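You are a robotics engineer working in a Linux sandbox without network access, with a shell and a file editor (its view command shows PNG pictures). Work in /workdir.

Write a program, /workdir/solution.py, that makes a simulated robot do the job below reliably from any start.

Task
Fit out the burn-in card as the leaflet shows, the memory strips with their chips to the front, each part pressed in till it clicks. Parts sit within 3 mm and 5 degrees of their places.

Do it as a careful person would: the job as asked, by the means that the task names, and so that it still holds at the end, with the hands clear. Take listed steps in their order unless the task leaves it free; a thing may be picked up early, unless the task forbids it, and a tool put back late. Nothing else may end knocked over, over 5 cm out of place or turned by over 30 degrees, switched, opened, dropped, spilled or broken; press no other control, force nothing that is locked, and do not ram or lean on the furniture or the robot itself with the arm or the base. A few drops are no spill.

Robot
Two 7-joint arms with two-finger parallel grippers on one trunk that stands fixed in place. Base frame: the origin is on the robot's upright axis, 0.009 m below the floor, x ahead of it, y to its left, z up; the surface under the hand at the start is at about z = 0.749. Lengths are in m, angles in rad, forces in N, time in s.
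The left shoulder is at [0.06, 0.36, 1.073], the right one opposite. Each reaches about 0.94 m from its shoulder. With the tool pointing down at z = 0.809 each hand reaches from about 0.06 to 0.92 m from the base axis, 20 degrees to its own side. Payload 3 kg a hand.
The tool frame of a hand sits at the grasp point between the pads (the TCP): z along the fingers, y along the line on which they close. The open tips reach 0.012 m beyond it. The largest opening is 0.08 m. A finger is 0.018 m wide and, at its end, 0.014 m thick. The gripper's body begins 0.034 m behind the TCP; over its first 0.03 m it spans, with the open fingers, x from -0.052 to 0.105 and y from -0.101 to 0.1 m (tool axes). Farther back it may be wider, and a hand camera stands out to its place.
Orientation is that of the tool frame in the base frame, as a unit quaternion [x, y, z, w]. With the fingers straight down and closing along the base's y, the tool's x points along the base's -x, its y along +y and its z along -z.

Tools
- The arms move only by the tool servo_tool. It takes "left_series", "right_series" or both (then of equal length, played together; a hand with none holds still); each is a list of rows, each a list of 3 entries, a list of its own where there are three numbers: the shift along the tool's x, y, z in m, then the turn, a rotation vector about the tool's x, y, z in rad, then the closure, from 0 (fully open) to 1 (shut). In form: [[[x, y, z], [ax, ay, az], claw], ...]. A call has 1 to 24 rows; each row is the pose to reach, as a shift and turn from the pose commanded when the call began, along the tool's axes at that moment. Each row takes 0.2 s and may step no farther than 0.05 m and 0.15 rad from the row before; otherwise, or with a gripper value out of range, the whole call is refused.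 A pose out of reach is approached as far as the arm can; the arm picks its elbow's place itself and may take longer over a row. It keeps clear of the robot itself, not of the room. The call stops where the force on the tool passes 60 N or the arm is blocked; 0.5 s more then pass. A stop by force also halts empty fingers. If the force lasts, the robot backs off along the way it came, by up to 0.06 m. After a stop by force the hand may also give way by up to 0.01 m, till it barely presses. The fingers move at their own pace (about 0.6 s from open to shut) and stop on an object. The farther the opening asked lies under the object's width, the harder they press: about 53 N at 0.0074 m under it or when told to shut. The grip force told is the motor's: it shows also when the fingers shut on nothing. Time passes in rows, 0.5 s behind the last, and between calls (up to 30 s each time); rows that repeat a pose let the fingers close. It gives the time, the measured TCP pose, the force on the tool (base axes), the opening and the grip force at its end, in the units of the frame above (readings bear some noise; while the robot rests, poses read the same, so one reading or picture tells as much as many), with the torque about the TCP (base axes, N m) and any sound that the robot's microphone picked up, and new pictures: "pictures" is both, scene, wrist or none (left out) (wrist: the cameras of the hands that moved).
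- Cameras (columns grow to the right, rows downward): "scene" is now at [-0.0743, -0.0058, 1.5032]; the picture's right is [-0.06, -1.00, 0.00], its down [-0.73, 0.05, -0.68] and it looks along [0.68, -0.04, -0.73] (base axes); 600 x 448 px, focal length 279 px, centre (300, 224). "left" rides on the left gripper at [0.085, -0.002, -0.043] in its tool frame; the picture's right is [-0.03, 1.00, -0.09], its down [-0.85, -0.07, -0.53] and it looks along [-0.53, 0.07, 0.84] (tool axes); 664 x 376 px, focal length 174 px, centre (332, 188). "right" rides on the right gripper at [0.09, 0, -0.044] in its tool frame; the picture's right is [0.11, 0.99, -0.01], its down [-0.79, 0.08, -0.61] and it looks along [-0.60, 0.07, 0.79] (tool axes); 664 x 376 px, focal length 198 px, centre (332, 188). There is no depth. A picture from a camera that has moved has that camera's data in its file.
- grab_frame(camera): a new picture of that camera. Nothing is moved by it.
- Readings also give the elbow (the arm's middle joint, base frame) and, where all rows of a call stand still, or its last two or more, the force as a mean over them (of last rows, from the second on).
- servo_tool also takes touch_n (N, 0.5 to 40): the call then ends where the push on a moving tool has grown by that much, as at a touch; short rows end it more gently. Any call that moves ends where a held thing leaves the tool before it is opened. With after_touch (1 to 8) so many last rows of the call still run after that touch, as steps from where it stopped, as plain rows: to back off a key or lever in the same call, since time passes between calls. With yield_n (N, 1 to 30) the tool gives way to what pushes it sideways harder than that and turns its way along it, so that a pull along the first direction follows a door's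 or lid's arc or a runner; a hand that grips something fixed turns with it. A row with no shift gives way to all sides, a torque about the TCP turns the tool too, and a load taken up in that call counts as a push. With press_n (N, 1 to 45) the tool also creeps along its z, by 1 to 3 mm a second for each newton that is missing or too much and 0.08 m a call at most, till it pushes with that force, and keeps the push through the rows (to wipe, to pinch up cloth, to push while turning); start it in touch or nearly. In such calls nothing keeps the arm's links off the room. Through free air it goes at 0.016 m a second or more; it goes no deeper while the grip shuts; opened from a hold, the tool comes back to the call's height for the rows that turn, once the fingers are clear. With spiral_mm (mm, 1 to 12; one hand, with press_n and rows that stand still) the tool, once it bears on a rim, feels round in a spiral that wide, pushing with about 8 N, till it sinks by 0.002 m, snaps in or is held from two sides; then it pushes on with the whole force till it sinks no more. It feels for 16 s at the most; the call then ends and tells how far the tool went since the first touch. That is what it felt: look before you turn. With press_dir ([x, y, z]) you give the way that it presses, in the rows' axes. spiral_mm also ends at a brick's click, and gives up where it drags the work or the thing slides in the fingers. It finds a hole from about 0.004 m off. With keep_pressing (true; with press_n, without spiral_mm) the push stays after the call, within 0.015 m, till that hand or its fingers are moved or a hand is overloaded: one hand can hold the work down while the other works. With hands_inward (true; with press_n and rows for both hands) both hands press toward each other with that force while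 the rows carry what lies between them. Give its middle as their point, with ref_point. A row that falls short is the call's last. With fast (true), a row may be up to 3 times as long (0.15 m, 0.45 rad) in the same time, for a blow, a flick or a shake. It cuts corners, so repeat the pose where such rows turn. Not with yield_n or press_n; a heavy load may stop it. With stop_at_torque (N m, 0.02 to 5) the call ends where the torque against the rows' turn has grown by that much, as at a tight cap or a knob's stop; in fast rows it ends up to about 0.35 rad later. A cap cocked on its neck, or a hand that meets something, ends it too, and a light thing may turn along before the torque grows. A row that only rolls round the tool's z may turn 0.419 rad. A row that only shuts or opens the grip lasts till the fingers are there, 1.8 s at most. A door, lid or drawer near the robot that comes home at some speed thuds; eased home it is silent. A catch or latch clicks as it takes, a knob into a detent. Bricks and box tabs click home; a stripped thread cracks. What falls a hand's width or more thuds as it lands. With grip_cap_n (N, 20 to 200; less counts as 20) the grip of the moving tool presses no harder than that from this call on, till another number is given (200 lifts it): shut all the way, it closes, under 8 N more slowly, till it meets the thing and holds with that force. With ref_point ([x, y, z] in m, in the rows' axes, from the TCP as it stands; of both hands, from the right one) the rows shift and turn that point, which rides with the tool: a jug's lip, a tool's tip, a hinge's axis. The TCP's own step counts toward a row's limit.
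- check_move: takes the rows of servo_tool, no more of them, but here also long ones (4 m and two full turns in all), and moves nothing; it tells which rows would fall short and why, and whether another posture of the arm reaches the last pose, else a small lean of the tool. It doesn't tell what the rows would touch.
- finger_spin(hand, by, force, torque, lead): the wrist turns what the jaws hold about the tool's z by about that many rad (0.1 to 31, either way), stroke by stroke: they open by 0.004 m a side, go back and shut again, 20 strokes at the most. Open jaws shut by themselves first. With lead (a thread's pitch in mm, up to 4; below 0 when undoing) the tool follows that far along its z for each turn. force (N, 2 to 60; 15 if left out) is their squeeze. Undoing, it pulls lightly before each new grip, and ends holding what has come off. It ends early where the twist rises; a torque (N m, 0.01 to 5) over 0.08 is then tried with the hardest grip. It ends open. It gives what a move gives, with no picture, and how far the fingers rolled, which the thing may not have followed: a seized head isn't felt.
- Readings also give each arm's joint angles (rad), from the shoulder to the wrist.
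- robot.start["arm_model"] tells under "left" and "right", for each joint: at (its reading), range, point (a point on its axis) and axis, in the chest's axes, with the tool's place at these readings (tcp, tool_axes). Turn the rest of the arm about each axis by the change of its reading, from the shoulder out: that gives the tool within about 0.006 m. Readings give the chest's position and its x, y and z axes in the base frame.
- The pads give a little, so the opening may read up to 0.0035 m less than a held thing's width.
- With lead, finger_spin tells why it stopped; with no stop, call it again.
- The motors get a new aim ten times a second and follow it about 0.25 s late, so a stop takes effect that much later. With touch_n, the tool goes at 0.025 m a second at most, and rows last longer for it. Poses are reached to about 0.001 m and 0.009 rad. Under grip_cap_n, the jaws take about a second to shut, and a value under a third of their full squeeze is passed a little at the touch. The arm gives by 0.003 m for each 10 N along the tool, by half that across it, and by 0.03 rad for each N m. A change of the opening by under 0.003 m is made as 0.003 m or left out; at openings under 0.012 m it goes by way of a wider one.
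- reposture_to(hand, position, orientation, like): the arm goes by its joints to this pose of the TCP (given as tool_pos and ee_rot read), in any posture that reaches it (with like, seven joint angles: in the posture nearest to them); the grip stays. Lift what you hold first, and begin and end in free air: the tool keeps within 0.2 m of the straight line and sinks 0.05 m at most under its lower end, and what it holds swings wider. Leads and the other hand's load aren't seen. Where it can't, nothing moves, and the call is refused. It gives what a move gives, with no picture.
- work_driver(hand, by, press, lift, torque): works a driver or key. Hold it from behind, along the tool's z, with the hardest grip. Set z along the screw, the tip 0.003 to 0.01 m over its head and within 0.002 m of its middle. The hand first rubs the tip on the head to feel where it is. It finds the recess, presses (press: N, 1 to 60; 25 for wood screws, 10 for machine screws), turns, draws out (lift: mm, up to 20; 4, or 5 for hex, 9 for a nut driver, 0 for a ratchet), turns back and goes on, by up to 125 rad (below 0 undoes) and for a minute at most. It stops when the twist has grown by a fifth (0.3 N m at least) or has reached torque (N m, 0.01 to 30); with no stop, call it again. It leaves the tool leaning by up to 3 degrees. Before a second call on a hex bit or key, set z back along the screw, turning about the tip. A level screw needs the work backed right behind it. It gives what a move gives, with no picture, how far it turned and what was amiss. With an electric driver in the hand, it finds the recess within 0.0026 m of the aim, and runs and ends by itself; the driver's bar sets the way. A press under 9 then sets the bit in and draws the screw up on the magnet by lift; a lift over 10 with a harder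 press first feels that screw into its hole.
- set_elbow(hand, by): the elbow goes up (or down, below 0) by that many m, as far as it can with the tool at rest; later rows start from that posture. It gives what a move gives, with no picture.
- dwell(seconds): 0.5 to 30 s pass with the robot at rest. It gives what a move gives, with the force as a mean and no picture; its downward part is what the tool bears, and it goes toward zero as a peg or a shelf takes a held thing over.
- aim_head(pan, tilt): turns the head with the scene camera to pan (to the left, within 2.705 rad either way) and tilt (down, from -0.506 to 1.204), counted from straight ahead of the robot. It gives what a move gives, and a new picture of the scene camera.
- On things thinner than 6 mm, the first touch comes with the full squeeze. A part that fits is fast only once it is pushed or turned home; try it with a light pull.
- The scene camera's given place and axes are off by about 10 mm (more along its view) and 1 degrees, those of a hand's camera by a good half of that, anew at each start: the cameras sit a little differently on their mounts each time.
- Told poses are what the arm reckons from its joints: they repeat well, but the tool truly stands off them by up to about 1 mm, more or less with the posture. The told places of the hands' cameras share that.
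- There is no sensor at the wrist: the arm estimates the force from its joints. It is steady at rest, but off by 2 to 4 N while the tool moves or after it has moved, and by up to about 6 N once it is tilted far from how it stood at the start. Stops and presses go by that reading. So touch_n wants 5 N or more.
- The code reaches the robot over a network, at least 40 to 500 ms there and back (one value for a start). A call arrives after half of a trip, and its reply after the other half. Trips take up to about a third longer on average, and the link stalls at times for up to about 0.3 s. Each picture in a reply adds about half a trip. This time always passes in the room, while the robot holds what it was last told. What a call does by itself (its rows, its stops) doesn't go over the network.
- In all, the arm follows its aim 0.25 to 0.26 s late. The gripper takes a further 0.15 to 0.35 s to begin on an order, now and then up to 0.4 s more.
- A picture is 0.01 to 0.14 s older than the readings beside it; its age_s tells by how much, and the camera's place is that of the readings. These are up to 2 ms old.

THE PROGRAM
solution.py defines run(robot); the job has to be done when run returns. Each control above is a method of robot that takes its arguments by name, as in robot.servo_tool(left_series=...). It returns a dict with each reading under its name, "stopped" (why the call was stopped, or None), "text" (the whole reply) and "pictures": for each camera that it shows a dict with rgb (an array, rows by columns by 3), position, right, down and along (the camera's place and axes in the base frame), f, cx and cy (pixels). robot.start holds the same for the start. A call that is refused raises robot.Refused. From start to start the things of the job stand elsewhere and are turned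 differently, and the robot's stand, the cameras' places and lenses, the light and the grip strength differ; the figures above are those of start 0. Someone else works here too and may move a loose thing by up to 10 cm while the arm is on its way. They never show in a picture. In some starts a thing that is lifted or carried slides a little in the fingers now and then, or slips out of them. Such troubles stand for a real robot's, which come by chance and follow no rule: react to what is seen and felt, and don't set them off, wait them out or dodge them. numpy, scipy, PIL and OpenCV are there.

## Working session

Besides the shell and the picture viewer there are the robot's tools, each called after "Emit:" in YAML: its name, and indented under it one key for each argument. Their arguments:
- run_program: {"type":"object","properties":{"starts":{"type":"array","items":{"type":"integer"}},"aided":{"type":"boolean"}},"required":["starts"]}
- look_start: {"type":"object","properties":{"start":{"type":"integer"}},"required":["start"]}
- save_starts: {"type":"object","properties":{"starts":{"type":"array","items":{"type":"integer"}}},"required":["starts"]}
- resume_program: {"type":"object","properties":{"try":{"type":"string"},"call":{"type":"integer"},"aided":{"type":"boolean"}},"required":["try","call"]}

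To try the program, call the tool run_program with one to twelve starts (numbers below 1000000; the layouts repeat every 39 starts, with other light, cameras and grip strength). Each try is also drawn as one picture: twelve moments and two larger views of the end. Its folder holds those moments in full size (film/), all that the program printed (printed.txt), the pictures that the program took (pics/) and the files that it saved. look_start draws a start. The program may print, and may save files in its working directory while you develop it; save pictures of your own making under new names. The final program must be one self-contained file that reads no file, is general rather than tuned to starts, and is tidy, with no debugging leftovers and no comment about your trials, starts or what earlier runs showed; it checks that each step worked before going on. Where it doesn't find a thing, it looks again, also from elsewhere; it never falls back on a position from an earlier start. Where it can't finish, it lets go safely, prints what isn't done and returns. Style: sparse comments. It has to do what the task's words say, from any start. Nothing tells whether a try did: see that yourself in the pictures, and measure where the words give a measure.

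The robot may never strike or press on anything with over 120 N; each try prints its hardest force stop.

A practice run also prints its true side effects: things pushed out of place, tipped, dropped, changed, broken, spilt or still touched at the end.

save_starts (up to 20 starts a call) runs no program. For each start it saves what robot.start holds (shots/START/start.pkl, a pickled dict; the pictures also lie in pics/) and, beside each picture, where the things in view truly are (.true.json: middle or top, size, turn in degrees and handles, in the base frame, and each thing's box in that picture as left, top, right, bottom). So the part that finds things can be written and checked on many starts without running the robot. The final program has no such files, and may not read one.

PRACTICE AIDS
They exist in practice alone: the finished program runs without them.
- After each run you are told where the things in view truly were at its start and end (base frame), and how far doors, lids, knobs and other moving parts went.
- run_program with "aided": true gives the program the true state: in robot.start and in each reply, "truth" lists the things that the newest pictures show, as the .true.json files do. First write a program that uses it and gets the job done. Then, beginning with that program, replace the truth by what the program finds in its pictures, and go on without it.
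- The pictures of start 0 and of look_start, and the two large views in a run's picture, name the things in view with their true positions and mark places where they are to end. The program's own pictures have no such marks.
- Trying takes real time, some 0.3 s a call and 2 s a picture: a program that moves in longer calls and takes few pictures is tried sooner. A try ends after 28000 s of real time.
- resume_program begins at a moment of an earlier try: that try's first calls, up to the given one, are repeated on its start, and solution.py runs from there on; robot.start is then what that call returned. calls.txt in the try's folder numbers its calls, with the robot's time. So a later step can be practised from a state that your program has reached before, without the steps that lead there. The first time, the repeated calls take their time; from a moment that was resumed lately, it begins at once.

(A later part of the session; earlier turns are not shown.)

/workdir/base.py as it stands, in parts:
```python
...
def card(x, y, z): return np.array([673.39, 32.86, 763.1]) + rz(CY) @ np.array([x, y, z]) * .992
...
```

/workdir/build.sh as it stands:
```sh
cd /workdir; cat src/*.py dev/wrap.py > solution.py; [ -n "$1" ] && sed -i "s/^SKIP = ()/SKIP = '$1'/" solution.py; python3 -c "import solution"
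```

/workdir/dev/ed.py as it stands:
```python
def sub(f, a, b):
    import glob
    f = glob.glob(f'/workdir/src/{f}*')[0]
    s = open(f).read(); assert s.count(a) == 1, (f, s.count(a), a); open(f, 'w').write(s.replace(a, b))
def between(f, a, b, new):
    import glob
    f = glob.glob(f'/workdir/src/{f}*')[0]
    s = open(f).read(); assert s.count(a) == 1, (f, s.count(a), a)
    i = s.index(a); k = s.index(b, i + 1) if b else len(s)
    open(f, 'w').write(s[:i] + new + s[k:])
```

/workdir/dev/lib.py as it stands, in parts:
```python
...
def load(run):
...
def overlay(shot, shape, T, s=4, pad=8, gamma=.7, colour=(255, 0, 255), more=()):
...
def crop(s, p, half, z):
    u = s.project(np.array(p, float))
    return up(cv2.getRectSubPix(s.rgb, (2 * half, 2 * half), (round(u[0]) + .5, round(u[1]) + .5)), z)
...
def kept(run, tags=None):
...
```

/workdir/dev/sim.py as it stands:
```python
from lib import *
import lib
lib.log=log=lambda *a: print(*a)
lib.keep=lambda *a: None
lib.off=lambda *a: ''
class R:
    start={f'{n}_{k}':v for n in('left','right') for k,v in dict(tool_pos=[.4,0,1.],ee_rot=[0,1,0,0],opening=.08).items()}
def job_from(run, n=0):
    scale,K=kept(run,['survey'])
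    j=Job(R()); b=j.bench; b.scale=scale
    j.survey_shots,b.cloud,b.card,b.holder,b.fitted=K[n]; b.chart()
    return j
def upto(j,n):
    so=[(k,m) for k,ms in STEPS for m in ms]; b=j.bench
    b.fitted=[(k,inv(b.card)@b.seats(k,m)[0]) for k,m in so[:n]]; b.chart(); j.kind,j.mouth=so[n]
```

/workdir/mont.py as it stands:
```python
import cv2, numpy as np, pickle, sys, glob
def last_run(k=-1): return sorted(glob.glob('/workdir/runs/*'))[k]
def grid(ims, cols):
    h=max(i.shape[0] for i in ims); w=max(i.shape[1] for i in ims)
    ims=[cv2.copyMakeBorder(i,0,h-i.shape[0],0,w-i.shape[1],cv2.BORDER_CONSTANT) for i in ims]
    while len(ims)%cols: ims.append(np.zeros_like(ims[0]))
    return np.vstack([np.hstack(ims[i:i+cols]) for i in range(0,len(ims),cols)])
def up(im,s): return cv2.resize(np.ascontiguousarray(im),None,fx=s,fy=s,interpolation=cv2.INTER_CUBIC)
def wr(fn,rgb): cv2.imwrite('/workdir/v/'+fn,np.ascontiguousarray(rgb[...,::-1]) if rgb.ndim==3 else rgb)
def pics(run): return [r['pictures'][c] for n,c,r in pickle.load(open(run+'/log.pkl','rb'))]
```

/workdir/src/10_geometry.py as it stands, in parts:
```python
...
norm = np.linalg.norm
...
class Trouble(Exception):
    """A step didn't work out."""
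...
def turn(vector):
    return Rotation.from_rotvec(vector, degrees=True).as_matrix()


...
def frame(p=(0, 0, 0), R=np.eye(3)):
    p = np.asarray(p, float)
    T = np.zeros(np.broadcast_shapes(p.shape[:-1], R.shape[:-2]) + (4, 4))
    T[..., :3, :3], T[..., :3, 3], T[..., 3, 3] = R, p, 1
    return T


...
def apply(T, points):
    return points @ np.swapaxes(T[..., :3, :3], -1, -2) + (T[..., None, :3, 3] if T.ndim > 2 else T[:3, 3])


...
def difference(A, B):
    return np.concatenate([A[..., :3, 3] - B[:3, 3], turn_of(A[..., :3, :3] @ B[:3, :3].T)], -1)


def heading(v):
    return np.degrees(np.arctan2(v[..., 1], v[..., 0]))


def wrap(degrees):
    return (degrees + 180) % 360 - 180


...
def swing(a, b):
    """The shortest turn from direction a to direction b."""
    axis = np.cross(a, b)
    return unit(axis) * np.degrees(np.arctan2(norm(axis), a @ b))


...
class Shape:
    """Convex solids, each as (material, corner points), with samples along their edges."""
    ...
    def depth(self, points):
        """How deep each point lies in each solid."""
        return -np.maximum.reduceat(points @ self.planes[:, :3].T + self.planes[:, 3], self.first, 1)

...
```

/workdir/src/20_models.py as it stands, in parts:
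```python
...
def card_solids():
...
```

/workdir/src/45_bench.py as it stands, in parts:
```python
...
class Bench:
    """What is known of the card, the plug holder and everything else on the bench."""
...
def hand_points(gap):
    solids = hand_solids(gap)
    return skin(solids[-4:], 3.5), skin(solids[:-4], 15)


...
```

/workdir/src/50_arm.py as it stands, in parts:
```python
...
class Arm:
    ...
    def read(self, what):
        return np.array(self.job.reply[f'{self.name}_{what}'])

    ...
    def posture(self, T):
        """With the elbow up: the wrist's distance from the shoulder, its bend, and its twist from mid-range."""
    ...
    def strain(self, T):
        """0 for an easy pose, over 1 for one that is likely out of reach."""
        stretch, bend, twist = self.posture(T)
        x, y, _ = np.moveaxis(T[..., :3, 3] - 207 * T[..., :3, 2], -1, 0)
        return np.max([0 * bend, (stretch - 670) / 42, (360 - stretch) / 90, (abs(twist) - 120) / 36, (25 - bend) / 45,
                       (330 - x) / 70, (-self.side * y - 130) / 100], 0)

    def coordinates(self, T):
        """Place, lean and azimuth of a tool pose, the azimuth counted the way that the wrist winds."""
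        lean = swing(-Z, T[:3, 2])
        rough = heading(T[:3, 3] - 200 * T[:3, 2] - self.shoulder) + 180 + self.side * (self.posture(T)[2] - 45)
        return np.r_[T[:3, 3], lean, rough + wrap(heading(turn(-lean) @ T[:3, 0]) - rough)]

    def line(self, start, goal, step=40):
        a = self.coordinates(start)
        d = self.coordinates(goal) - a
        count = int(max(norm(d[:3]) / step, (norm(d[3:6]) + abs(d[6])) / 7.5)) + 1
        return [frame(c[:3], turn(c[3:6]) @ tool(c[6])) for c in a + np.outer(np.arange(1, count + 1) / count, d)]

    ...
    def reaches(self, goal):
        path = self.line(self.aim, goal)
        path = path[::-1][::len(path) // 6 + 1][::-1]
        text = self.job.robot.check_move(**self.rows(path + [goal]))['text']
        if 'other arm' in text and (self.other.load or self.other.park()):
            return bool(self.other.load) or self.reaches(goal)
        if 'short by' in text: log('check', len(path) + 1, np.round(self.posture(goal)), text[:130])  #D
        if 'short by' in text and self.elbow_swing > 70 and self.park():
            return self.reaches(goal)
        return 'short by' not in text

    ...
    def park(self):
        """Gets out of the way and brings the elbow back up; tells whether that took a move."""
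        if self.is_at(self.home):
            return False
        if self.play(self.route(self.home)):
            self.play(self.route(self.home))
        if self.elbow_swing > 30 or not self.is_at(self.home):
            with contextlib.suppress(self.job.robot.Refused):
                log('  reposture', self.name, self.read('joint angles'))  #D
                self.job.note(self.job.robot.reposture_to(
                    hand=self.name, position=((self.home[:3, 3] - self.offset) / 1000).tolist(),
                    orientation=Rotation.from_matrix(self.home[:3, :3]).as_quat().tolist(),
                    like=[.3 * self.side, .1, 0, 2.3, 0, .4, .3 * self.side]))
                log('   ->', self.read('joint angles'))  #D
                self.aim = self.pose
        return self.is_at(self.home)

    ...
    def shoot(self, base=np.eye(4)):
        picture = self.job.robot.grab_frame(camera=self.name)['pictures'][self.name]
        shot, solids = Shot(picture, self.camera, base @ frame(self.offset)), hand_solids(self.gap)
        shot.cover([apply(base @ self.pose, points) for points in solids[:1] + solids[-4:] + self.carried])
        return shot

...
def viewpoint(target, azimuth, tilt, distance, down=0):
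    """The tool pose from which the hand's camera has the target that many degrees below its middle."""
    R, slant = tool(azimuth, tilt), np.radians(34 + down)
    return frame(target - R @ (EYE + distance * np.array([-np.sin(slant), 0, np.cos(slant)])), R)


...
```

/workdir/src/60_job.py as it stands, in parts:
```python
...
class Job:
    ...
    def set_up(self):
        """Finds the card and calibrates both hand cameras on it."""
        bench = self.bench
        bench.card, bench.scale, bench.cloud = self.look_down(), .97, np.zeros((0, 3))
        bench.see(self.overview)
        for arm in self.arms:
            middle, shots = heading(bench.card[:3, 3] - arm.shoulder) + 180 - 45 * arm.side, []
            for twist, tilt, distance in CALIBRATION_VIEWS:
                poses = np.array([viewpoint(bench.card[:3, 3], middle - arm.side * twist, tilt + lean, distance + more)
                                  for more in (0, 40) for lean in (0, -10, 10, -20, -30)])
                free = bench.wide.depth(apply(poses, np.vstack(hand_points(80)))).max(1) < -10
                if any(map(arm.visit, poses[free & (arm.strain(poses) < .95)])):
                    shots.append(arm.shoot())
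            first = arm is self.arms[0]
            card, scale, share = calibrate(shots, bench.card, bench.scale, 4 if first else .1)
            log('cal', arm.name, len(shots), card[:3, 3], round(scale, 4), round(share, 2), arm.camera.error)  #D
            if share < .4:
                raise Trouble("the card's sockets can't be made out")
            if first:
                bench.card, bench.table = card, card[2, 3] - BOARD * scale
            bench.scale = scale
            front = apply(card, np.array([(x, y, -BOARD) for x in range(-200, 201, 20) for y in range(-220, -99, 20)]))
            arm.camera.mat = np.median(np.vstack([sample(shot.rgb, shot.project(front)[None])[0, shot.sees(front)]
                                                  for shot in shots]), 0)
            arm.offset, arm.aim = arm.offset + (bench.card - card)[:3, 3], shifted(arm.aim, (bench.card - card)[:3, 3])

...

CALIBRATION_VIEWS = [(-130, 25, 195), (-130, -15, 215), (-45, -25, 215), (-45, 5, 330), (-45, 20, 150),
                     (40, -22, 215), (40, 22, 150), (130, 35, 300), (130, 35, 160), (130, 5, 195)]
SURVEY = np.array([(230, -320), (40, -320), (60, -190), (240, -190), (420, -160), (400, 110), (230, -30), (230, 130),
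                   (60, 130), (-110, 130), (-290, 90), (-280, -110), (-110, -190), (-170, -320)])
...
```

```bash
cd /workdir/dev && cat > t3.py <<'E'
from sim import *
j=Job(R())
for r in sorted(glob.glob('/workdir/runs/*/q.pkl')):
    Q=pickle.load(open(r,'rb'))
    for a,arm in enumerate(j.arms):
        A=np.array([q[3+a] for q in Q]); T=frame(A[:,10:13]*1000,Rotation.from_quat(A[:,13:17]).as_matrix())
        s,b,t=arm.posture(T); q=np.degrees(A[:,:7]); d=q[:,6]+45-t
        print(r[14:24],arm.name,len(Q),'twist err pct',np.percentile(abs(d),[50,90,99,100]).round(),'bend err',np.percentile(abs(q[:,5]-b),[50,90,99,100]).round(),'q5',np.percentile(abs(q[:,4]),[50,90,99,100]).round(),'q3',np.percentile(abs(q[:,2]),[50,90,99,100]).round())
        if '019' in r and a==0:
            for k in range(10,19): print(q[k].round(),s[k].round(),b[k].round(),t[k].round(),arm.coordinates(T[k]).round())
E
python3 t3.py
```

```text
017_start0 right 492 twist err pct [19. 51. 69. 73.] bend err [27. 48. 63. 65.] q5 [ 64. 122. 143. 145.] q3 [ 64. 117. 141. 141.]
017_start0 left 492 twist err pct [ 29.  83. 109. 110.] bend err [13. 58. 66. 72.] q5 [ 40.  80. 104. 105.] q3 [ 61. 116. 123. 123.]
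018_start0 right 668 twist err pct [  3.  33.  91. 100.] bend err [ 2. 35. 63. 64.] q5 [ 25.  90. 110. 113.] q3 [ 15.  67.  77. 129.]
018_start0 left 668 twist err pct [ 7. 20. 43. 80.] bend err [ 2. 13. 25. 28.] q5 [ 24. 105. 118. 121.] q3 [ 25.  48.  68. 127.]
018_start1 right 811 twist err pct [  2.  36.  95. 100.] bend err [ 0. 39. 63. 64.] q5 [ 7. 74. 95. 96.] q3 [  6.  63.  76. 129.]
018_start1 left 811 twist err pct [ 12.  27.  46. 208.] bend err [ 2. 13. 39. 52.] q5 [ 27. 107. 117. 129.] q3 [ 25.  49.  75. 127.]
018_start2 right 1576 twist err pct [  3.  24.  66. 103.] bend err [ 2. 10. 58. 64.] q5 [ 25.  94. 114. 164.] q3 [ 12.  43.  75. 129.]
018_start2 left 1576 twist err pct [ 12.  21.  94. 101.] bend err [ 2. 13. 60. 64.] q5 [ 16.  96. 118. 159.] q3 [ 24.  52. 124. 142.]
018_start3 right 85 twist err pct [  5. 318. 326. 326.] bend err [ 0. 44. 48. 48.] q5 [ 5. 90. 91. 91.] q3 [20. 92. 92. 92.]
018_start3 left 85 twist err pct [12. 13. 13. 13.] bend err [2. 2. 2. 2.] q5 [16. 16. 16. 16.] q3 [24. 25. 25. 25.]
019_start3 right 1926 twist err pct [  3.  17.  68. 329.] bend err [ 0.  6. 26. 71.] q5 [ 11.  49.  95. 152.] q3 [ 12.  38.  72. 120.]
[ -6.   3. -10. 130.  -5.  67. -13.] 452.0 67.0 32.0 [ 490. -500.  960.   -0.   20.    0.  180.]
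[19. 37.  7. 96. 25. 56. 61.] 593.0 57.0 104.0 [627. -23. 872.  20.  16.  -0. 128.]
[ 52.  33. -11. 102. -12.  47. 103.] 572.0 48.0 152.0 [568.  53. 878. -12.  -9.   0. 128.]
[ 23.  27.  16. 117. -33.  32. -45.] 507.0 29.0 -9.0 [557.  17. 872.  -2. -14.   0. 288.]
[  -8.   29.   40.  126.  -61.   22. -195.] 446.0 10.0 179.0 [545. -21. 868.   7. -18.   0.  95.]
[ -33.   50.   68.  125.  -87.   42. -209.] 439.0 7.0 155.0 [543. -26. 866.   8. -19.   0. 119.]
[ -36.   55.   71.  125.  -90.   46. -208.] 437.0 7.0 155.0 [543. -28. 866.   8. -19.   0. 119.]
[ -36.   56.   72.  125.  -91.   47. -208.] 436.0 7.0 154.0 [542. -29. 867.   9. -19.   0. 119.]
[-20.   3.   4. 130.  -6.  67. -12.] 452.0 67.0 32.0 [ 490. -500.  960.   -0.   20.    0.  180.]
019_start3 left 1926 twist err pct [ 1. 10. 32. 83.] bend err [ 0.  3. 18. 37.] q5 [  5.  40. 114. 120.] q3 [15. 26. 56. 95.]
```

```bash
cd /workdir/dev && python3 - <<'E'
from ed import *
sub('50', "(25 - bend) / 45", "(45 - bend) / 33")
between('50', "    def coordinates(self, T):", "    def line(", '''    def coordinates(self, T):
        """Place, lean and azimuth of a tool pose, the azimuth counted the way that the wrist winds."""
        lean, like, twist = swing(-Z, T[:3, 2]), T, self.posture(T)[2]
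        if norm(difference(T, self.aim)[3:]) < 10:
            like, twist = self.aim, np.degrees(self.read('joint angles')[6]) + 45
        rough = heading(like[:3, 3] - 200 * like[:3, 2] - self.shoulder) + 180 + self.side * (twist - 45)
        return np.r_[T[:3, 3], lean, rough + wrap(heading(turn(-lean) @ T[:3, 0]) - rough)]

''')
sub('50', "if 'short by' in text and self.elbow_swing > 70 and self.park():", "if 'short by' in text and (self.elbow_swing > 70 or '(row 1:' in text) and self.park():")
between('60', "            for twist, tilt, distance in CALIBRATION_VIEWS:", "            first = arm is", '''            for twist, tilt, distance in CALIBRATION_VIEWS + self.random.uniform(-3, 3, CALIBRATION_VIEWS.shape):
                changes = np.array(list(itertools.product((1, .8), range(-30, 31, 10), (0, 40))))
                poses = np.array([viewpoint(bench.card[:3, 3], middle - arm.side * twist * share, tilt + lean, distance + more)
                                  for share, lean, more in changes])
                poses = poses[np.argsort(abs(changes - [1, 0, 0]) @ [60, 1, .5] + 15 * arm.strain(poses))]
                free = bench.wide.depth(apply(poses, np.vstack(hand_points(80)))).max(1) < -10
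                if any(map(arm.visit, poses[free & (arm.strain(poses) < .9)][:8:2])):
                    shots.append(arm.shoot())
            if len(shots) < 7:
                raise Trouble("the card can't be seen from enough sides")
''')
between('60', "CALIBRATION_VIEWS = [", "SURVEY = ", '''CALIBRATION_VIEWS = np.array([(-130, 25, 195), (-130, -15, 215), (-45, -25, 215), (-45, 5, 330), (-45, 20, 150),
                              (40, -22, 215), (40, 22, 150), (130, 35, 300), (130, 35, 160), (130, 5, 195)])
''')
sub('50', "like=[.3 * self.side, .1, 0, 2.3, 0, .4, .3 * self.side]", "like=[-.3, .1, 0, 2.3, 0, 1.15, -.2]")
E
cd .. && sh build.sh; grep -n "reposture\|  ->" runs/019_start3/log.txt | head -20
```

```text
76:  reposture right [-0.63 0.97 1.25 2.19 -1.58 0.81 -3.64]
77:   -> [-0.34 0.05 0.07 2.26 -0.11 1.17 -0.21]
85:  reposture left [-0.9 0.05 0.62 2.28 -0.14 1.16 -0.19]
86:   -> [-0.34 0.04 0.07 2.28 -0.11 1.16 -0.22]
225:  reposture left [1.14 1.18 -1.66 2.19 0.9 1.6 -1.01]
226:   -> [-0.02 0.05 -0.26 2.27 -0.09 1.16 -0.24]
251:  reposture right [-1.46 0.16 1.2 2.26 -0.25 1.19 -0.1]
252:   -> [-0.24 0.05 -0.05 2.27 -0.1 1.16 -0.23]
257:  reposture right [1.16 0.81 -1.57 2.22 0.64 1.37 -0.82]
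258:   -> [-0.09 0.06 -0.19 2.26 -0.09 1.17 -0.24]
269:  reposture right [-0.89 0.06 0.61 2.27 -0.14 1.16 -0.19]
270:   -> [-0.25 0.05 -0.03 2.26 -0.1 1.16 -0.22]
279:  reposture left [0.33 0.05 -0.61 2.28 -0.07 1.16 -0.24]
280:   -> [0.07 0.05 -0.35 2.28 -0.08 1.16 -0.23]
282:  reposture right [-1.43 0.13 1.16 2.26 -0.21 1.17 -0.13]
283:   -> [-0.19 0.05 -0.09 2.26 -0.1 1.16 -0.22]
329:  reposture right [0.55 0.08 -0.84 2.27 -0.04 1.15 -0.28]
330:   -> [-0.12 0.06 -0.17 2.26 -0.09 1.17 -0.24]
343:  reposture right [-2.09 -0.21 1.79 2.27 0.1 1.16 -0.39]
344:   -> [-0.26 0.06 -0.02 2.26 -0.1 1.16 -0.22]
```

Emit:
run_program:
  starts: [3,0]
  aided: true

```text
start 3: the program ran to its end; ended at 11429 s after 6174 calls; force stops 8, the hardest at 70 N; side effects: none; picture: runs/020_start3/film.png
truly, at the start (base frame, m): memory strip middle [0.517, 0.22, 0.767], turned 169.0 degrees; memory strip middle [0.513, 0.198, 0.767], turned 169.0 degrees; memory strip middle [0.509, 0.176, 0.767], turned 169.0 degrees; memory strip middle [0.504, 0.152, 0.767], turned -11.0 degrees; flash carrier middle [0.419, -0.098, 0.758], turned 91.0 degrees; flash carrier middle [0.721, -0.049, 0.758], turned -74.0 degrees; heat sink middle [0.749, -0.334, 0.758], turned -145.0 degrees; orange relay middle [0.403, -0.29, 0.755], turned 127.0 degrees; blade fuse middle [0.754, -0.082, 0.749], turned 2.0 degrees; blade fuse middle [0.465, -0.107, 0.749], turned -178.0 degrees; bias link middle [0.608, -0.227, 0.757], turned 64.0 degrees; bias link middle [0.453, -0.169, 0.752], turned 138.0 degrees; memory strip holder middle [0.511, 0.186, 0.755], turned -101.0 degrees; spacer sleeve middle [0.599, 0.303, 0.787], turned -98.0 degrees; plug holder middle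 [0.654, -0.237, 0.755], turned -90.0 degrees; scorched contact block middle [0.579, -0.358, 0.761], turned -86.0 degrees
truly, at the end (base frame, m): memory strip middle [0.698, 0.028, 0.799], turned 93.0 degrees; memory strip middle [0.674, 0.028, 0.799], turned 93.0 degrees; memory strip middle [0.653, 0.026, 0.799], turned 93.0 degrees; memory strip middle [0.418, 0.133, 0.749], turned -151.0 degrees; flash carrier middle [0.578, 0.012, 0.772], turned 102.0 degrees; flash carrier middle [0.734, -0.045, 0.758], turned -78.0 degrees; heat sink middle [0.37, -0.099, 0.758], turned -61.0 degrees; orange relay middle [0.701, -0.067, 0.776], turned 102.0 degrees; blade fuse middle [0.754, -0.082, 0.749], turned 2.0 degrees; blade fuse middle [0.667, -0.074, 0.771], turned 102.0 degrees; bias link middle [0.587, -0.085, 0.773], turned 101.0 degrees; bias link middle [0.612, -0.079, 0.773], turned 102.0 degrees; socket thumb nut middle [0.58, -0.489, 0.81], turned -72.0 degrees; pressure plate middle [0.592, -0.525, 0.798], turned -72.0 degrees; socket thumb nut middle [0.604, -0.561, 0.81], turned -72.0 degrees; guide frame middle [0.592, -0.525, 0.784], turned -72.0 degrees
fitted 5 calls 6173 pics 1787 cpu 621 ["it doesn't go into its socket", "it doesn't go into its socket", "it can't be fitted as it is held", 'it was moved', "it can't be fitted as it is held", 'the arm was held up', 'the arm was held up', 'the arm was held up']

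start 0: the program ran to its end; ended at 1336 s after 817 calls; force stops 0; side effects: none; picture: runs/020_start0/film.png
truly, at the start (base frame, m): memory strip middle [0.664, 0.273, 0.771], turned -159.0 degrees; memory strip middle [0.672, 0.25, 0.771], turned -159.0 degrees; memory strip middle [0.681, 0.228, 0.771], turned -159.0 degrees; memory strip middle [0.689, 0.206, 0.771], turned -159.0 degrees; flash carrier middle [0.51, -0.148, 0.76], turned 131.0 degrees; flash carrier middle [0.805, -0.007, 0.76], turned 112.0 degrees; heat sink middle [0.514, 0.044, 0.76], turned 142.0 degrees; orange relay middle [0.557, -0.293, 0.757], turned -146.0 degrees; blade fuse middle [0.63, -0.255, 0.751], turned -171.0 degrees; blade fuse middle [0.473, -0.03, 0.751], turned 144.0 degrees; bias link middle [0.778, -0.24, 0.754], turned 98.0 degrees; bias link middle [0.612, -0.144, 0.76], turned 146.0 degrees; cube sensor middle [0.583, 0.339, 0.767], turned -82.0 degrees; round sensor middle [0.575, 0.392, 0.77], turned -82.0 degrees; clamp thumb nut middle [0.642, 0.345, 0.764], turned -82.0 degrees; memory strip holder middle [0.677, 0.238, 0.757], turned -69.0 degrees
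truly, at the end (base frame, m): memory strip middle [0.717, 0.055, 0.78], turned -90.0 degrees; memory strip middle [0.668, 0.055, 0.78], turned -91.0 degrees; memory strip middle [0.693, 0.055, 0.781], turned -91.0 degrees; memory strip middle [0.742, 0.054, 0.78], turned -91.0 degrees; flash carrier middle [0.623, 0.109, 0.776], turned 90.0 degrees; flash carrier middle [0.622, 0.06, 0.776], turned -91.0 degrees; heat sink middle [0.621, 0.01, 0.776], turned -90.0 degrees; orange relay middle [0.732, -0.05, 0.779], turned -91.0 degrees; blade fuse middle [0.667, -0.049, 0.774], turned 90.0 degrees; blade fuse middle [0.694, -0.049, 0.774], turned 89.0 degrees; bias link middle [0.609, -0.042, 0.777], turned 90.0 degrees; bias link middle [0.637, -0.043, 0.777], turned 90.0 degrees; socket thumb nut middle [0.598, -0.46, 0.809], turned -82.0 degrees; socket thumb nut middle [0.608, -0.531, 0.809], turned -82.0 degrees; pressure plate middle [0.603, -0.496, 0.798], turned -82.0 degrees; guide frame middle [0.603, -0.496, 0.784], turned -82.0 degrees
fitted 12 calls 817 pics 200 cpu 105 ["it can't be fitted as it is held"]
```

```bash
cd /workdir && wc -l runs/020_start3/log.txt && head -120 runs/020_start3/log.txt | cut -c1-200
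```

```text
1066 runs/020_start3/log.txt
None None t 0.0
card like 0.71
cal right 10 [602.44 -7.34 760.75] 0.9443 0.63 [-2.95 -5.66 0.93 -0.05 -0.34 0.34]
cal left 10 [602.71 -7.61 761.02] 0.944 0.65 [2.11 1.82 -8.3 -0.48 0.14 0.02]
strip (-22, 70, 8.1) t 116.6
holder [653.62 -237.55 747.54] 0.52 22
  strip [-0.6 -0.9 0.1 -6.5 -0.2 0.7] 0.58 off [-0.1 -0.6 -0.6] yaw -0 tilt 0/7
  strip [0.3 -1.1 2.3 -5.8 -0.1 0.5] 0.62 off [0.2 -0.2 -0.8] yaw -0 tilt 0/6
  strip [0.6 -0.3 1.6 -0.4 -0.3 0.2] 0.6 off [-0.3 -0.6 -2.1] yaw 0 tilt 1/1
  strip [0. 0.5 1.8 3. -0.5 -0.3] 0.72 off [0.2 -0.3 -0.3] yaw -0 tilt 2/3
  pick right 2.6 w 2 tilt 10 grip [2.52 0. 14.28] off [0.2 -0.3 -0.3] yaw -0 tilt 2/3
  confirm [0.12 0.38 0. -0.48] 0.32
  down False 0.0 [-0.8 1.3 -0.4]
  closed 2.3 1.8 45.6 [-0.9 0.8 -0.1]
  seat cost [1.17]
  track [-0.78 -0.53 -0.13 0.11] [0.52 0.52 0.53]
  track [0.03 0.09 0.15 0.] [0.49 0.49 0.49]
  touch (0, 0) [0.1 1. 23.2 -0.2 -0.2 0.1] [4.2 0.5 -8.4] off [0.7 -0. -0.3] yaw -0 tilt 1/0
  touch (0, 1.2) [1. -1. 23. -0.3 0.2 0.] [3.2 -0.5 -8.2] off [-0.1 -0. -0.1] yaw -0 tilt 0/0
  touch (0, -1.2) [-1.2 -0.5 23.1 -0.2 0.2 0.] [4.3 1.8 -7.6] off [0. -0.5 -0.2] yaw -0 tilt 0/0
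  touch (1.2, 0) [0.1 -1.4 23.2 -0.1 0.2 0.] [4.5 0.9 -7.7] off [-0.2 -0.6 -0.3] yaw -0 tilt 0/0
  touch (-1.2, 0) [0.1 1.8 23. -0.1 -0.2 -0.] [4.6 0.7 -7.2] off [0.6 -0.8 -0.1] yaw -0 tilt 1/0
  held right [-0.3 -0.1 -0. 1. 0. -0.2] 0.78 off [-0.2 0. -0.4] yaw -0 tilt 61/60
  seat cost [1.39]
  track [0.02 0.03 0.02 -0.04] [0.29 0.29 0.3]
card like 0.5
  track [1.71 1.05 0.08 -0.04] [0.4 0.39 0.37]
  held right [0.1 -0.1 0.3 -0.1 -0. 0.] 0.77 off [-0.4 -0.7 -0.3] yaw -0 tilt 61/60
  seat cost [1.4]
  track [-0.36 -0.54 -0.38 0.03] [0.3 0.3 0.3]
card like 0.51
  track [1.76 1.13 -0.13 -0.03] [0.4 0.4 0.37]
  held right [0.1 -0. -0.6 -0.1 0. 0.] 0.78 off [-0.2 -0.3 -0.1] yaw -0 tilt 61/60
  seat cost [1.38]
  track [-0.29 -0.39 -0.01 -0.03] [0.29 0.3 0.31]
  reposture right [0.34 0.07 -0.62 2.26 -0.07 1.16 -0.26]
   -> [-0.16 0.05 -0.12 2.27 -0.1 1.16 -0.23]
card like 0.51
  track [1.83 1.02 -0.01 -0.02] [0.39 0.39 0.36]
  held right [-0.2 0. 0.2 0.2 -0.1 -0.1] 0.8 off [0.5 -0.3 -0.2] yaw 0 tilt 61/60
  seat cost [1.5]
  track [-0.38 -0.41 -0.08 0.04] [0.31 0.31 0.31]
card like 0.51
  track [1.74 1.12 0.02 -0.03] [0.41 0.41 0.39]
  held right [0.1 -0.4 0. 1.1 0. -0.2] 0.79 off [-0.5 -0.1 -0.4] yaw -1 tilt 61/61
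  seat cost [1.7]
  track [-0.42 -0.55 -0.09 0.04] [0.32 0.31 0.29]
card like 0.51
  track [1.83 1.05 -0.04 0.05] [0.41 0.41 0.34]
  held right [-0.2 0.4 -0.4 -1. 0.1 0.3] 0.79 off [0.5 0.3 -0.2] yaw -0 tilt 61/60
TROUBLE it doesn't go into its socket
strip (-22, 70, 8.1) t 817.4
  locate [422.49 3.84 748.49] 0.91 off [0.5 0.2 0.4] yaw -1 tilt 90/90
  pick right 6.9 w 28 tilt 0 grip [45. 10. 0.] off [0.5 0.2 0.4] yaw -1 tilt 90/90
  confirm [-0.44 -0.34 0.09 0.08] 0.72
  down True 1.3 [-0.3 -0.7 -0.8]
  closed 28.3 28.3 16.9 [-0.5 -0.5 -1.1]
  seat cost [inf]
  taker 1.8 w 2 [-3.42 0. 9.4] [0.34 0. -0.94]
  meeting [0. -60. 55.] 0.45
  offer right [-1.1 1.5 0.1 1.2 0.1 -0.4] 0.7 off [-0.5 -1.1 -1.] yaw -1 tilt 43/44
  taker 3.0 w 2 [-3.42 0. 9.4] [0.34 0. -0.94]
  closed 2.3 2.0 46.4 [1.8 -0.5 1.7]
  seat cost [2.86]
  track [-0.46 -0.24 -0.42 0.15] [0.48 0.49 0.49]
  track [-0.19 -0.01 -0.06 0.02] [0.42 0.42 0.42]
  touch (0, 0) [15.2 -0.1 40.8 -0.4 -1.9 0.2] [-6.4 1.5 -31.3] off [0.2 -1. -1.5] yaw 1 tilt 4/2
  touch (0, 1.2) [19.7 0.4 39.3 -0.7 -2.7 0.2] [-6.6 2.4 -29.9] off [0.6 -0.5 -1.] yaw 1 tilt 5/3
  touch (0, -1.2) [18.3 2.8 39.8 -0.1 -2.4 0.7] [-8.9 3.7 -31.2] off [-0. -1. -1.5] yaw 0 tilt 4/2
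  touch (1.2, 0) [18.6 1.4 39.7 -0.5 -2.4 0.6] [-8.6 1.6 -31.1] off [0.7 -0.5 -1.4] yaw 0 tilt 4/2
  touch (-1.2, 0) [17.8 3.1 40. -0.8 -2.1 0.2] [-7.2 3.2 -31.3] off [0.6 -1.2 -0.7] yaw 1 tilt 4/2
  held left [-0. -0.1 0.5 1.9 -0.2 0.4] 0.84 off [-0.3 -0.9 -0.3] yaw 1 tilt 90/90
  seat cost [3.48]
  track [-0.12 0.15 0.13 -0.03] [0.49 0.48 0.49]
  track [0.06 -0.09 -0.16 0.03] [0.43 0.43 0.43]
  touch (0, 0) [14.4 -1.6 40.7 -0.3 -2. 0.1] [-0.8 2.1 -35.7] off [0. -0.6 -0.3] yaw -0 tilt 2/2
  touch (0, 1.2) [19.1 0.8 39.5 -0.4 -2. 0.4] [0.3 1.2 -33.6] off [0.3 -1. -1.1] yaw 0 tilt 2/2
  touch (0, -1.2) [17.2 2.4 39.9 -0.5 -2.4 0.4] [0.2 2.6 -36.1] off [0.1 -0.6 -0.5] yaw 0 tilt 2/2
  touch (1.2, 0) [18.4 1.5 39.7 -0.4 -2. 0.2] [-0.3 2.9 -35.5] off [0. -0.7 -0.3] yaw -0 tilt 2/2
  touch (-1.2, 0) [18.3 3.8 39.6 -0.7 -2.4 0.5] [1.4 1.1 -36.1] off [0. -1. -0.2] yaw 0 tilt 2/2
  held left [-0.1 -0.1 0.1 0.2 -0.1 0.] 0.9 off [-0. -1. -0.1] yaw 1 tilt 90/90
  seat cost [3.51]
  track [0.01 0.06 0.04 0.] [0.48 0.48 0.48]
  track [-0.01 -0.01 0.01 -0.] [0.44 0.44 0.45]
  touch (0, 0) [15.6 -1.5 40. -0.1 -1.9 0.3] [-1.9 3.3 -37.3] off [-0.2 -0.8 -0.6] yaw -0 tilt 2/2
  touch (0, 1.2) [18.9 0.6 39.2 -0.4 -1.8 0.2] [-3.8 4. -37.6] off [-0.5 -0.8 -0.8] yaw -0 tilt 2/2
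  touch (0, -1.2) [15.2 3.6 40.1 -0.9 -2. 0.5] [-2.1 3. -39.] off [0.2 -0.8 -0.7] yaw 0 tilt 2/2
  touch (1.2, 0) [18.4 3.2 39. -0.4 -2.4 0.9] [-2.5 2.3 -39.3] off [-0.1 -0.5 0.4] yaw -0 tilt 2/2
  touch (-1.2, 0) [18.7 4.7 39.1 -0.9 -2.1 0.5] [-2.4 2.9 -39.3] off [-0.4 -0.9 0.3] yaw 0 tilt 2/2
  held left [0.2 0.1 0.1 -0.3 -0. -0.1] 0.88 off [-0.1 -1.1 0.5] yaw 1 tilt 89/90
  seat cost [3.44]
  track [-0.08 -0.18 0.21 -0.] [0.49 0.49 0.5]
  track [-0.04 0.12 -0.07 -0.01] [0.44 0.43 0.44]
! left [667. 18. 786.] stopped in row 6 (left hand): the force on the tool passed its limit at 60 N (the readings are from after the stop); the commanded pose is now the measured one []
  touch (0, 0) [11.5 -0.7 40.7 -0.2 -1.1 0.] [-0.5 1.4 -38.8] off [0.2 -0.5 -0.5] yaw -0 tilt 1/1
  touch (0, 1.2) [14.7 -1. 40. -0.3 -2. 0.3] [-3.1 0.9 -39.9] off [-0.2 -0.2 0.2] yaw -0 tilt 2/2
  touch (0, -1.2) [13.2 0. 40.2 -0.2 -1.6 0.] [-2. 0.5 -39.] off [0.4 -0.2 0.] yaw -0 tilt 2/2
  touch (1.2, 0) [16.6 0.1 39.2 -0.3 -2.5 0.4] [-0.2 0.4 -39.9] off [-0.2 -0.3 0.] yaw 0 tilt 2/3
  touch (-1.2, 0) [17.5 2.7 38.8 -0.3 -1.9 0.4] [-0.7 -0.3 -38.1] off [0. -0.9 0.4] yaw 0 tilt 2/2
  held left [-0.1 0.1 -0.5 -0.1 -0.2 -0.] 0.89 off [0.5 -1.3 0.1] yaw 0 tilt 90/90
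  seat cost [3.44]
  track [0.13 0.03 -0.05 -0.01] [0.48 0.48 0.48]
  track [-0.09 -0.11 -0.03 -0.01] [0.43 0.44 0.44]
! left [667. 18. 786.] stopped in row 5 (left hand): the force on the tool passed its limit at 60 N (the readings are from after the stop); the commanded pose is now the measured one []
  touch (0, 0) [10.7 -0.4 41.3 -0.4 -1.2 -0.4] [-0.1 0. -38.6] off [-0.1 -0.7 -0.] yaw 0 tilt 1/1
  touch (0, 1.2) [15.6 -0.1 40. -0.1 -1.8 0.6] [-0.3 -0.1 -38.3] off [-0.1 -1.1 -0.7] yaw 0 tilt 2/2
  touch (0, -1.2) [13.4 1.4 40.6 -0.1 -1.8 0.2] [-0.6 1.9 -36.4] off [0.1 -0.6 -0.3] yaw -0 tilt 2/2
  touch (1.2, 0) [17. 0.6 39.7 -0.5 -2.3 0.2] [-1.6 0.8 -36.7] off [0.4 -0.7 -0.4] yaw -0 tilt 2/2
  touch (-1.2, 0) [17.9 3.5 39.5 -0.8 -1.9 0.5] [-1.8 -0.7 -38.2] off [-0.5 -0.6 -0.3] yaw 0 tilt 2/2
  held left [0.1 0.1 0.2 0. -0.2 0.] 0.89 off [-0.2 -1.3 0.5] yaw 1 tilt 90/91
TROUBLE it doesn't go into its socket
strip (-22, 70, 8.1) t 1432.8
  locate [422.16 19.64 747.96] 0.94 off [-0.2 -0.6 0.9] yaw -1 tilt 90/90
  reposture left [1.55 -0.23 -1.79 2.25 -0.33 1.21 -0.04]
   -> [-0.19 0.05 -0.09 2.26 -0.1 1.17 -0.22]
  pick right 7.3 w 28 tilt 0 grip [-45. 11.2 0.] off [-0.2 -0.6 0.9] yaw -1 tilt 90/90
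  confirm [-0.43 0.16 0.25 -0.16] 0.61
  down True 0.6 [-1.1 1.9 1.4]
  closed 28.3 28.3 17.3 [-0.9 1.6 1.4]
  seat cost [inf]
```

View /workdir/runs/020_start3/film.png

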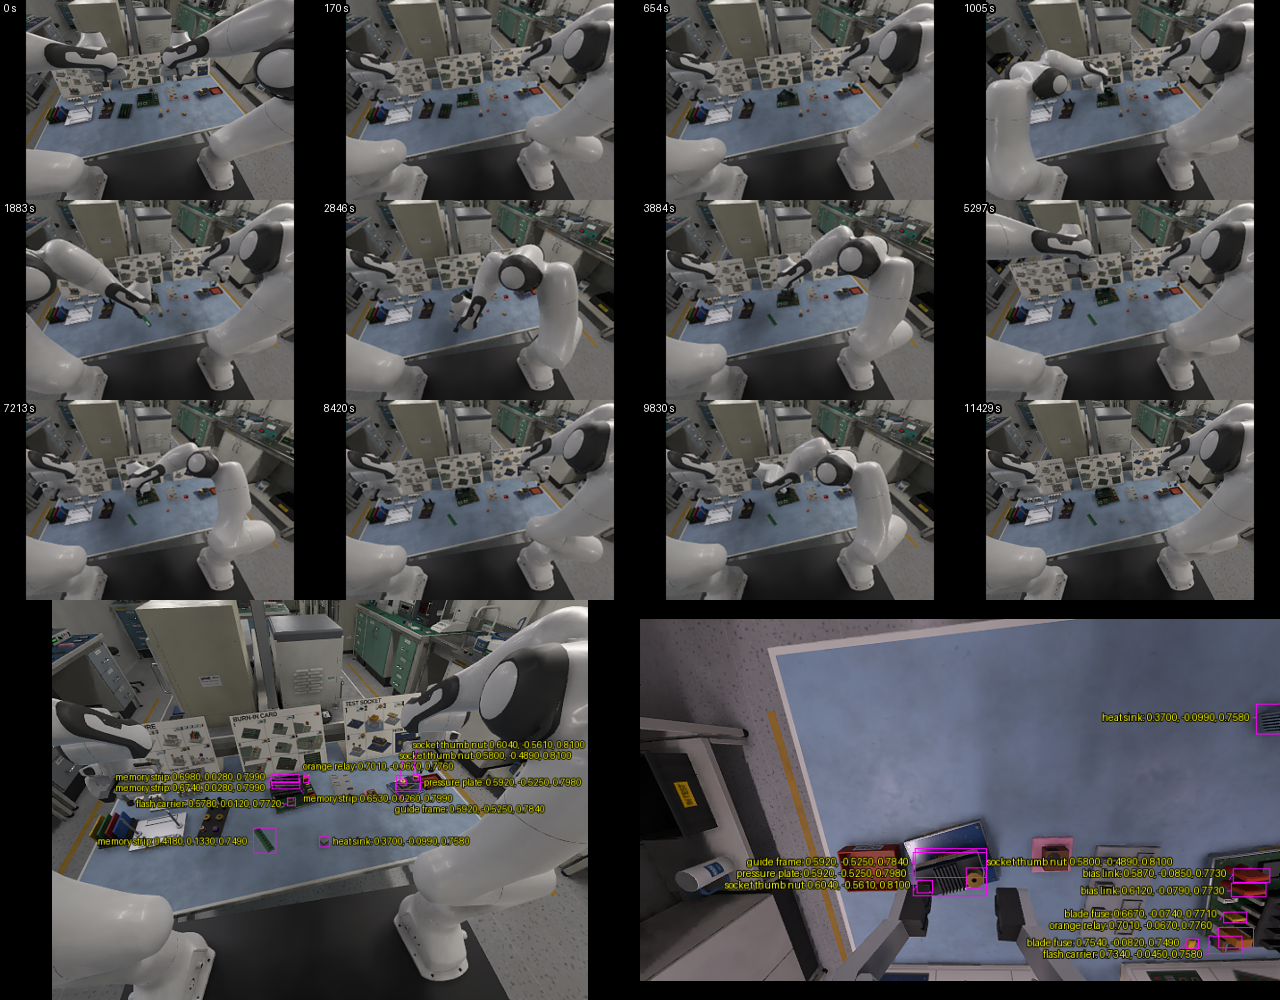

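```bash
cd /workdir/dev && cat > t3.py <<'E'
from lib import *
scale,K=kept(3,['track'])
ims=[]
for n in (0,1,len(K)-1,len(K)-2):
    shots,old,card,fitted=K[n]
    b=Bench(); b.scale=scale; b.fitted=fitted
    print(n,card[:3,3],heading(card[:3,0]))
    im=overlay(shots[-1],Shape(b.card_solids(),spacing=2.5),card,2,30)
    ims.append(im[:600,:800])
wr('a.png',grid(ims,2))
E
python3 t3.py; ls ../runs/020_start3/film
```

```text
0 [601.67  -7.86 760.62] -89.91428435431904
1 [601.69  -7.78 760.77] -89.90935464879708
167 [630.59  -0.19 760.61] -77.9002952150795
166 [630.71  -0.37 760.65] -78.03915637120423
00_0s.png
01_170s.png
02_654s.png
03_1005s.png
04_1883s.png
05_2846s.png
06_3884s.png
07_5297s.png
08_7213s.png
09_8420s.png
10_9830s.png
11_11429s.png
```

View /workdir/v/a.png

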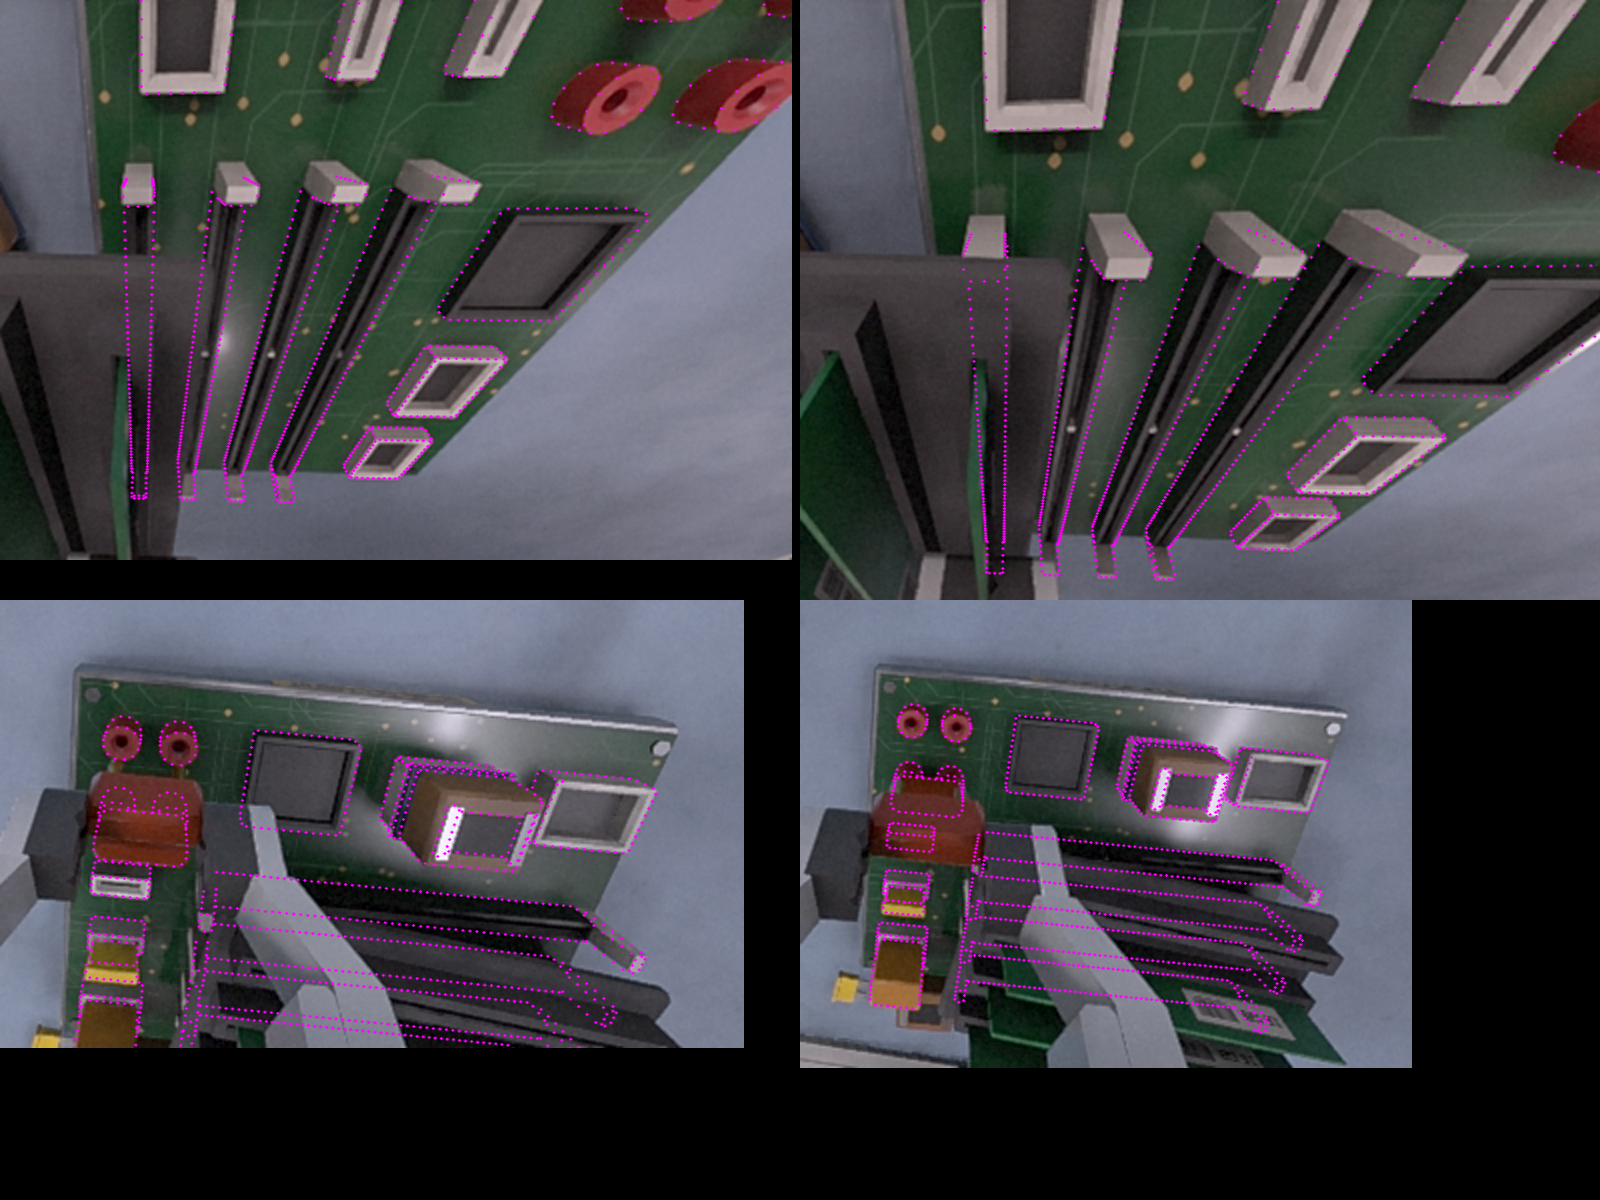

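```bash
cd /workdir/dev && cat > t3.py <<'E'
from lib import *
scale,K=kept(3,['strips'])
shots,strips=K[0]
p=np.mean(strips,0)[:3,3]
g=lambda im:(255*(im/255.)**.6).astype(np.uint8)
ims=[g(crop(s,p,125,3)) for s in shots]
scale,K=kept(3,['confirm'])
ims.append(g(crop(K[0][0][0],p,125,3)))
scale,K=kept(3,['held'])
ims.append(g(up(K[0][0][1].rgb[:,144:520],2))[:750,:750])
wr('a.png',cv2.resize(grid(ims,3),None,fx=.75,fy=.75,interpolation=cv2.INTER_AREA))
E
python3 t3.py; grep -n "strip\|pick" ../runs/019_start3/log.txt | head -20 | cut -c1-160
```

```text
79:strip (-22, 70, 8.1) t 109.6
81:  strip [-0.7 -1.9 1.7 -4.6 -0.1 -0.2] 0.68 off [-2.5 -2.8 -1.7] yaw -0 tilt 0/5
82:  strip [-1. -1.7 1.3 -5.5 0.1 -0.2] 0.6 off [-3.3 -4.7 -1.4] yaw -0 tilt 1/6
83:  strip [-0.8 -1.2 1.2 -5.5 -0.3 -0.2] 0.69 off [-2.8 -3.7 -1.3] yaw -0 tilt 0/6
84:  strip [0. 0.2 -1. 5.6 -1.1 0.3] 0.69 off [-2.2 -1.8 0.9] yaw -1 tilt 2/6
87:  pick right 1.3 w 2 tilt 12 grip [-1.39 0. 7.88] off [-2.2 -1.8 0.9] yaw -1 tilt 2/6
91:strip (-22, 70, 8.1) t 261.2
92:  strip [0.2 -1.7 0.9 -6. -0.2 0.] 0.63 off [-3. -4.2 -1.] yaw -1 tilt 0/6
93:  strip [0.3 -1.3 1.4 -4.6 -0.3 0.] 0.64 off [-2.6 -3.1 -1.5] yaw -1 tilt 0/5
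94:  strip [-0.6 -0.6 0.7 -0.7 0.6 0.9] 0.54 off [-2.3 -3.7 -0.7] yaw -1 tilt 1/1
95:  strip [0.9 -0.7 0.5 -6.5 0.3 -0.2] 0.6 off [-3. -1.7 -0.5] yaw -0 tilt 2/7
96:  pick left 2.9 w 2 tilt 21 grip [3.42 0. 9.4] off [-3. -1.7 -0.5] yaw -0 tilt 2/7
117:strip (-22, 45, 8.1) t 388.2
118:  strip [-0.3 -0.7 1.2 -1.1 -0.1 -0.1] 0.72 off [-2.9 -2.7 -1.3] yaw -0 tilt 4/1
119:  strip [-0.3 -2. -0. -11.1 -0. -0.2] 0.61 off [-2.4 -4.2 -0.] yaw -0 tilt 0/11
120:  strip [-0.2 -1.5 -0.7 -7.9 -0.3 0.3] 0.61 off [-2.8 -3.1 -1.3] yaw -1 tilt 3/8
121:  pick left 1.3 w 2 tilt 11 grip [0. 0. 8.] off [-2.4 -4.2 -0.] yaw -0 tilt 0/11
136:strip (-22, 20, 8.1) t 479.1
137:  strip [-0.3 -0.5 0.6 -4.1 -0.1 0.3] 0.65 off [-2.9 -3. -0.7] yaw -1 tilt 4/4
138:  strip [-0.4 0. -1.4 1.9 -0.6 0.5] 0.72 off [-2.7 -2.8 1.3] yaw -1 tilt 3/2
```

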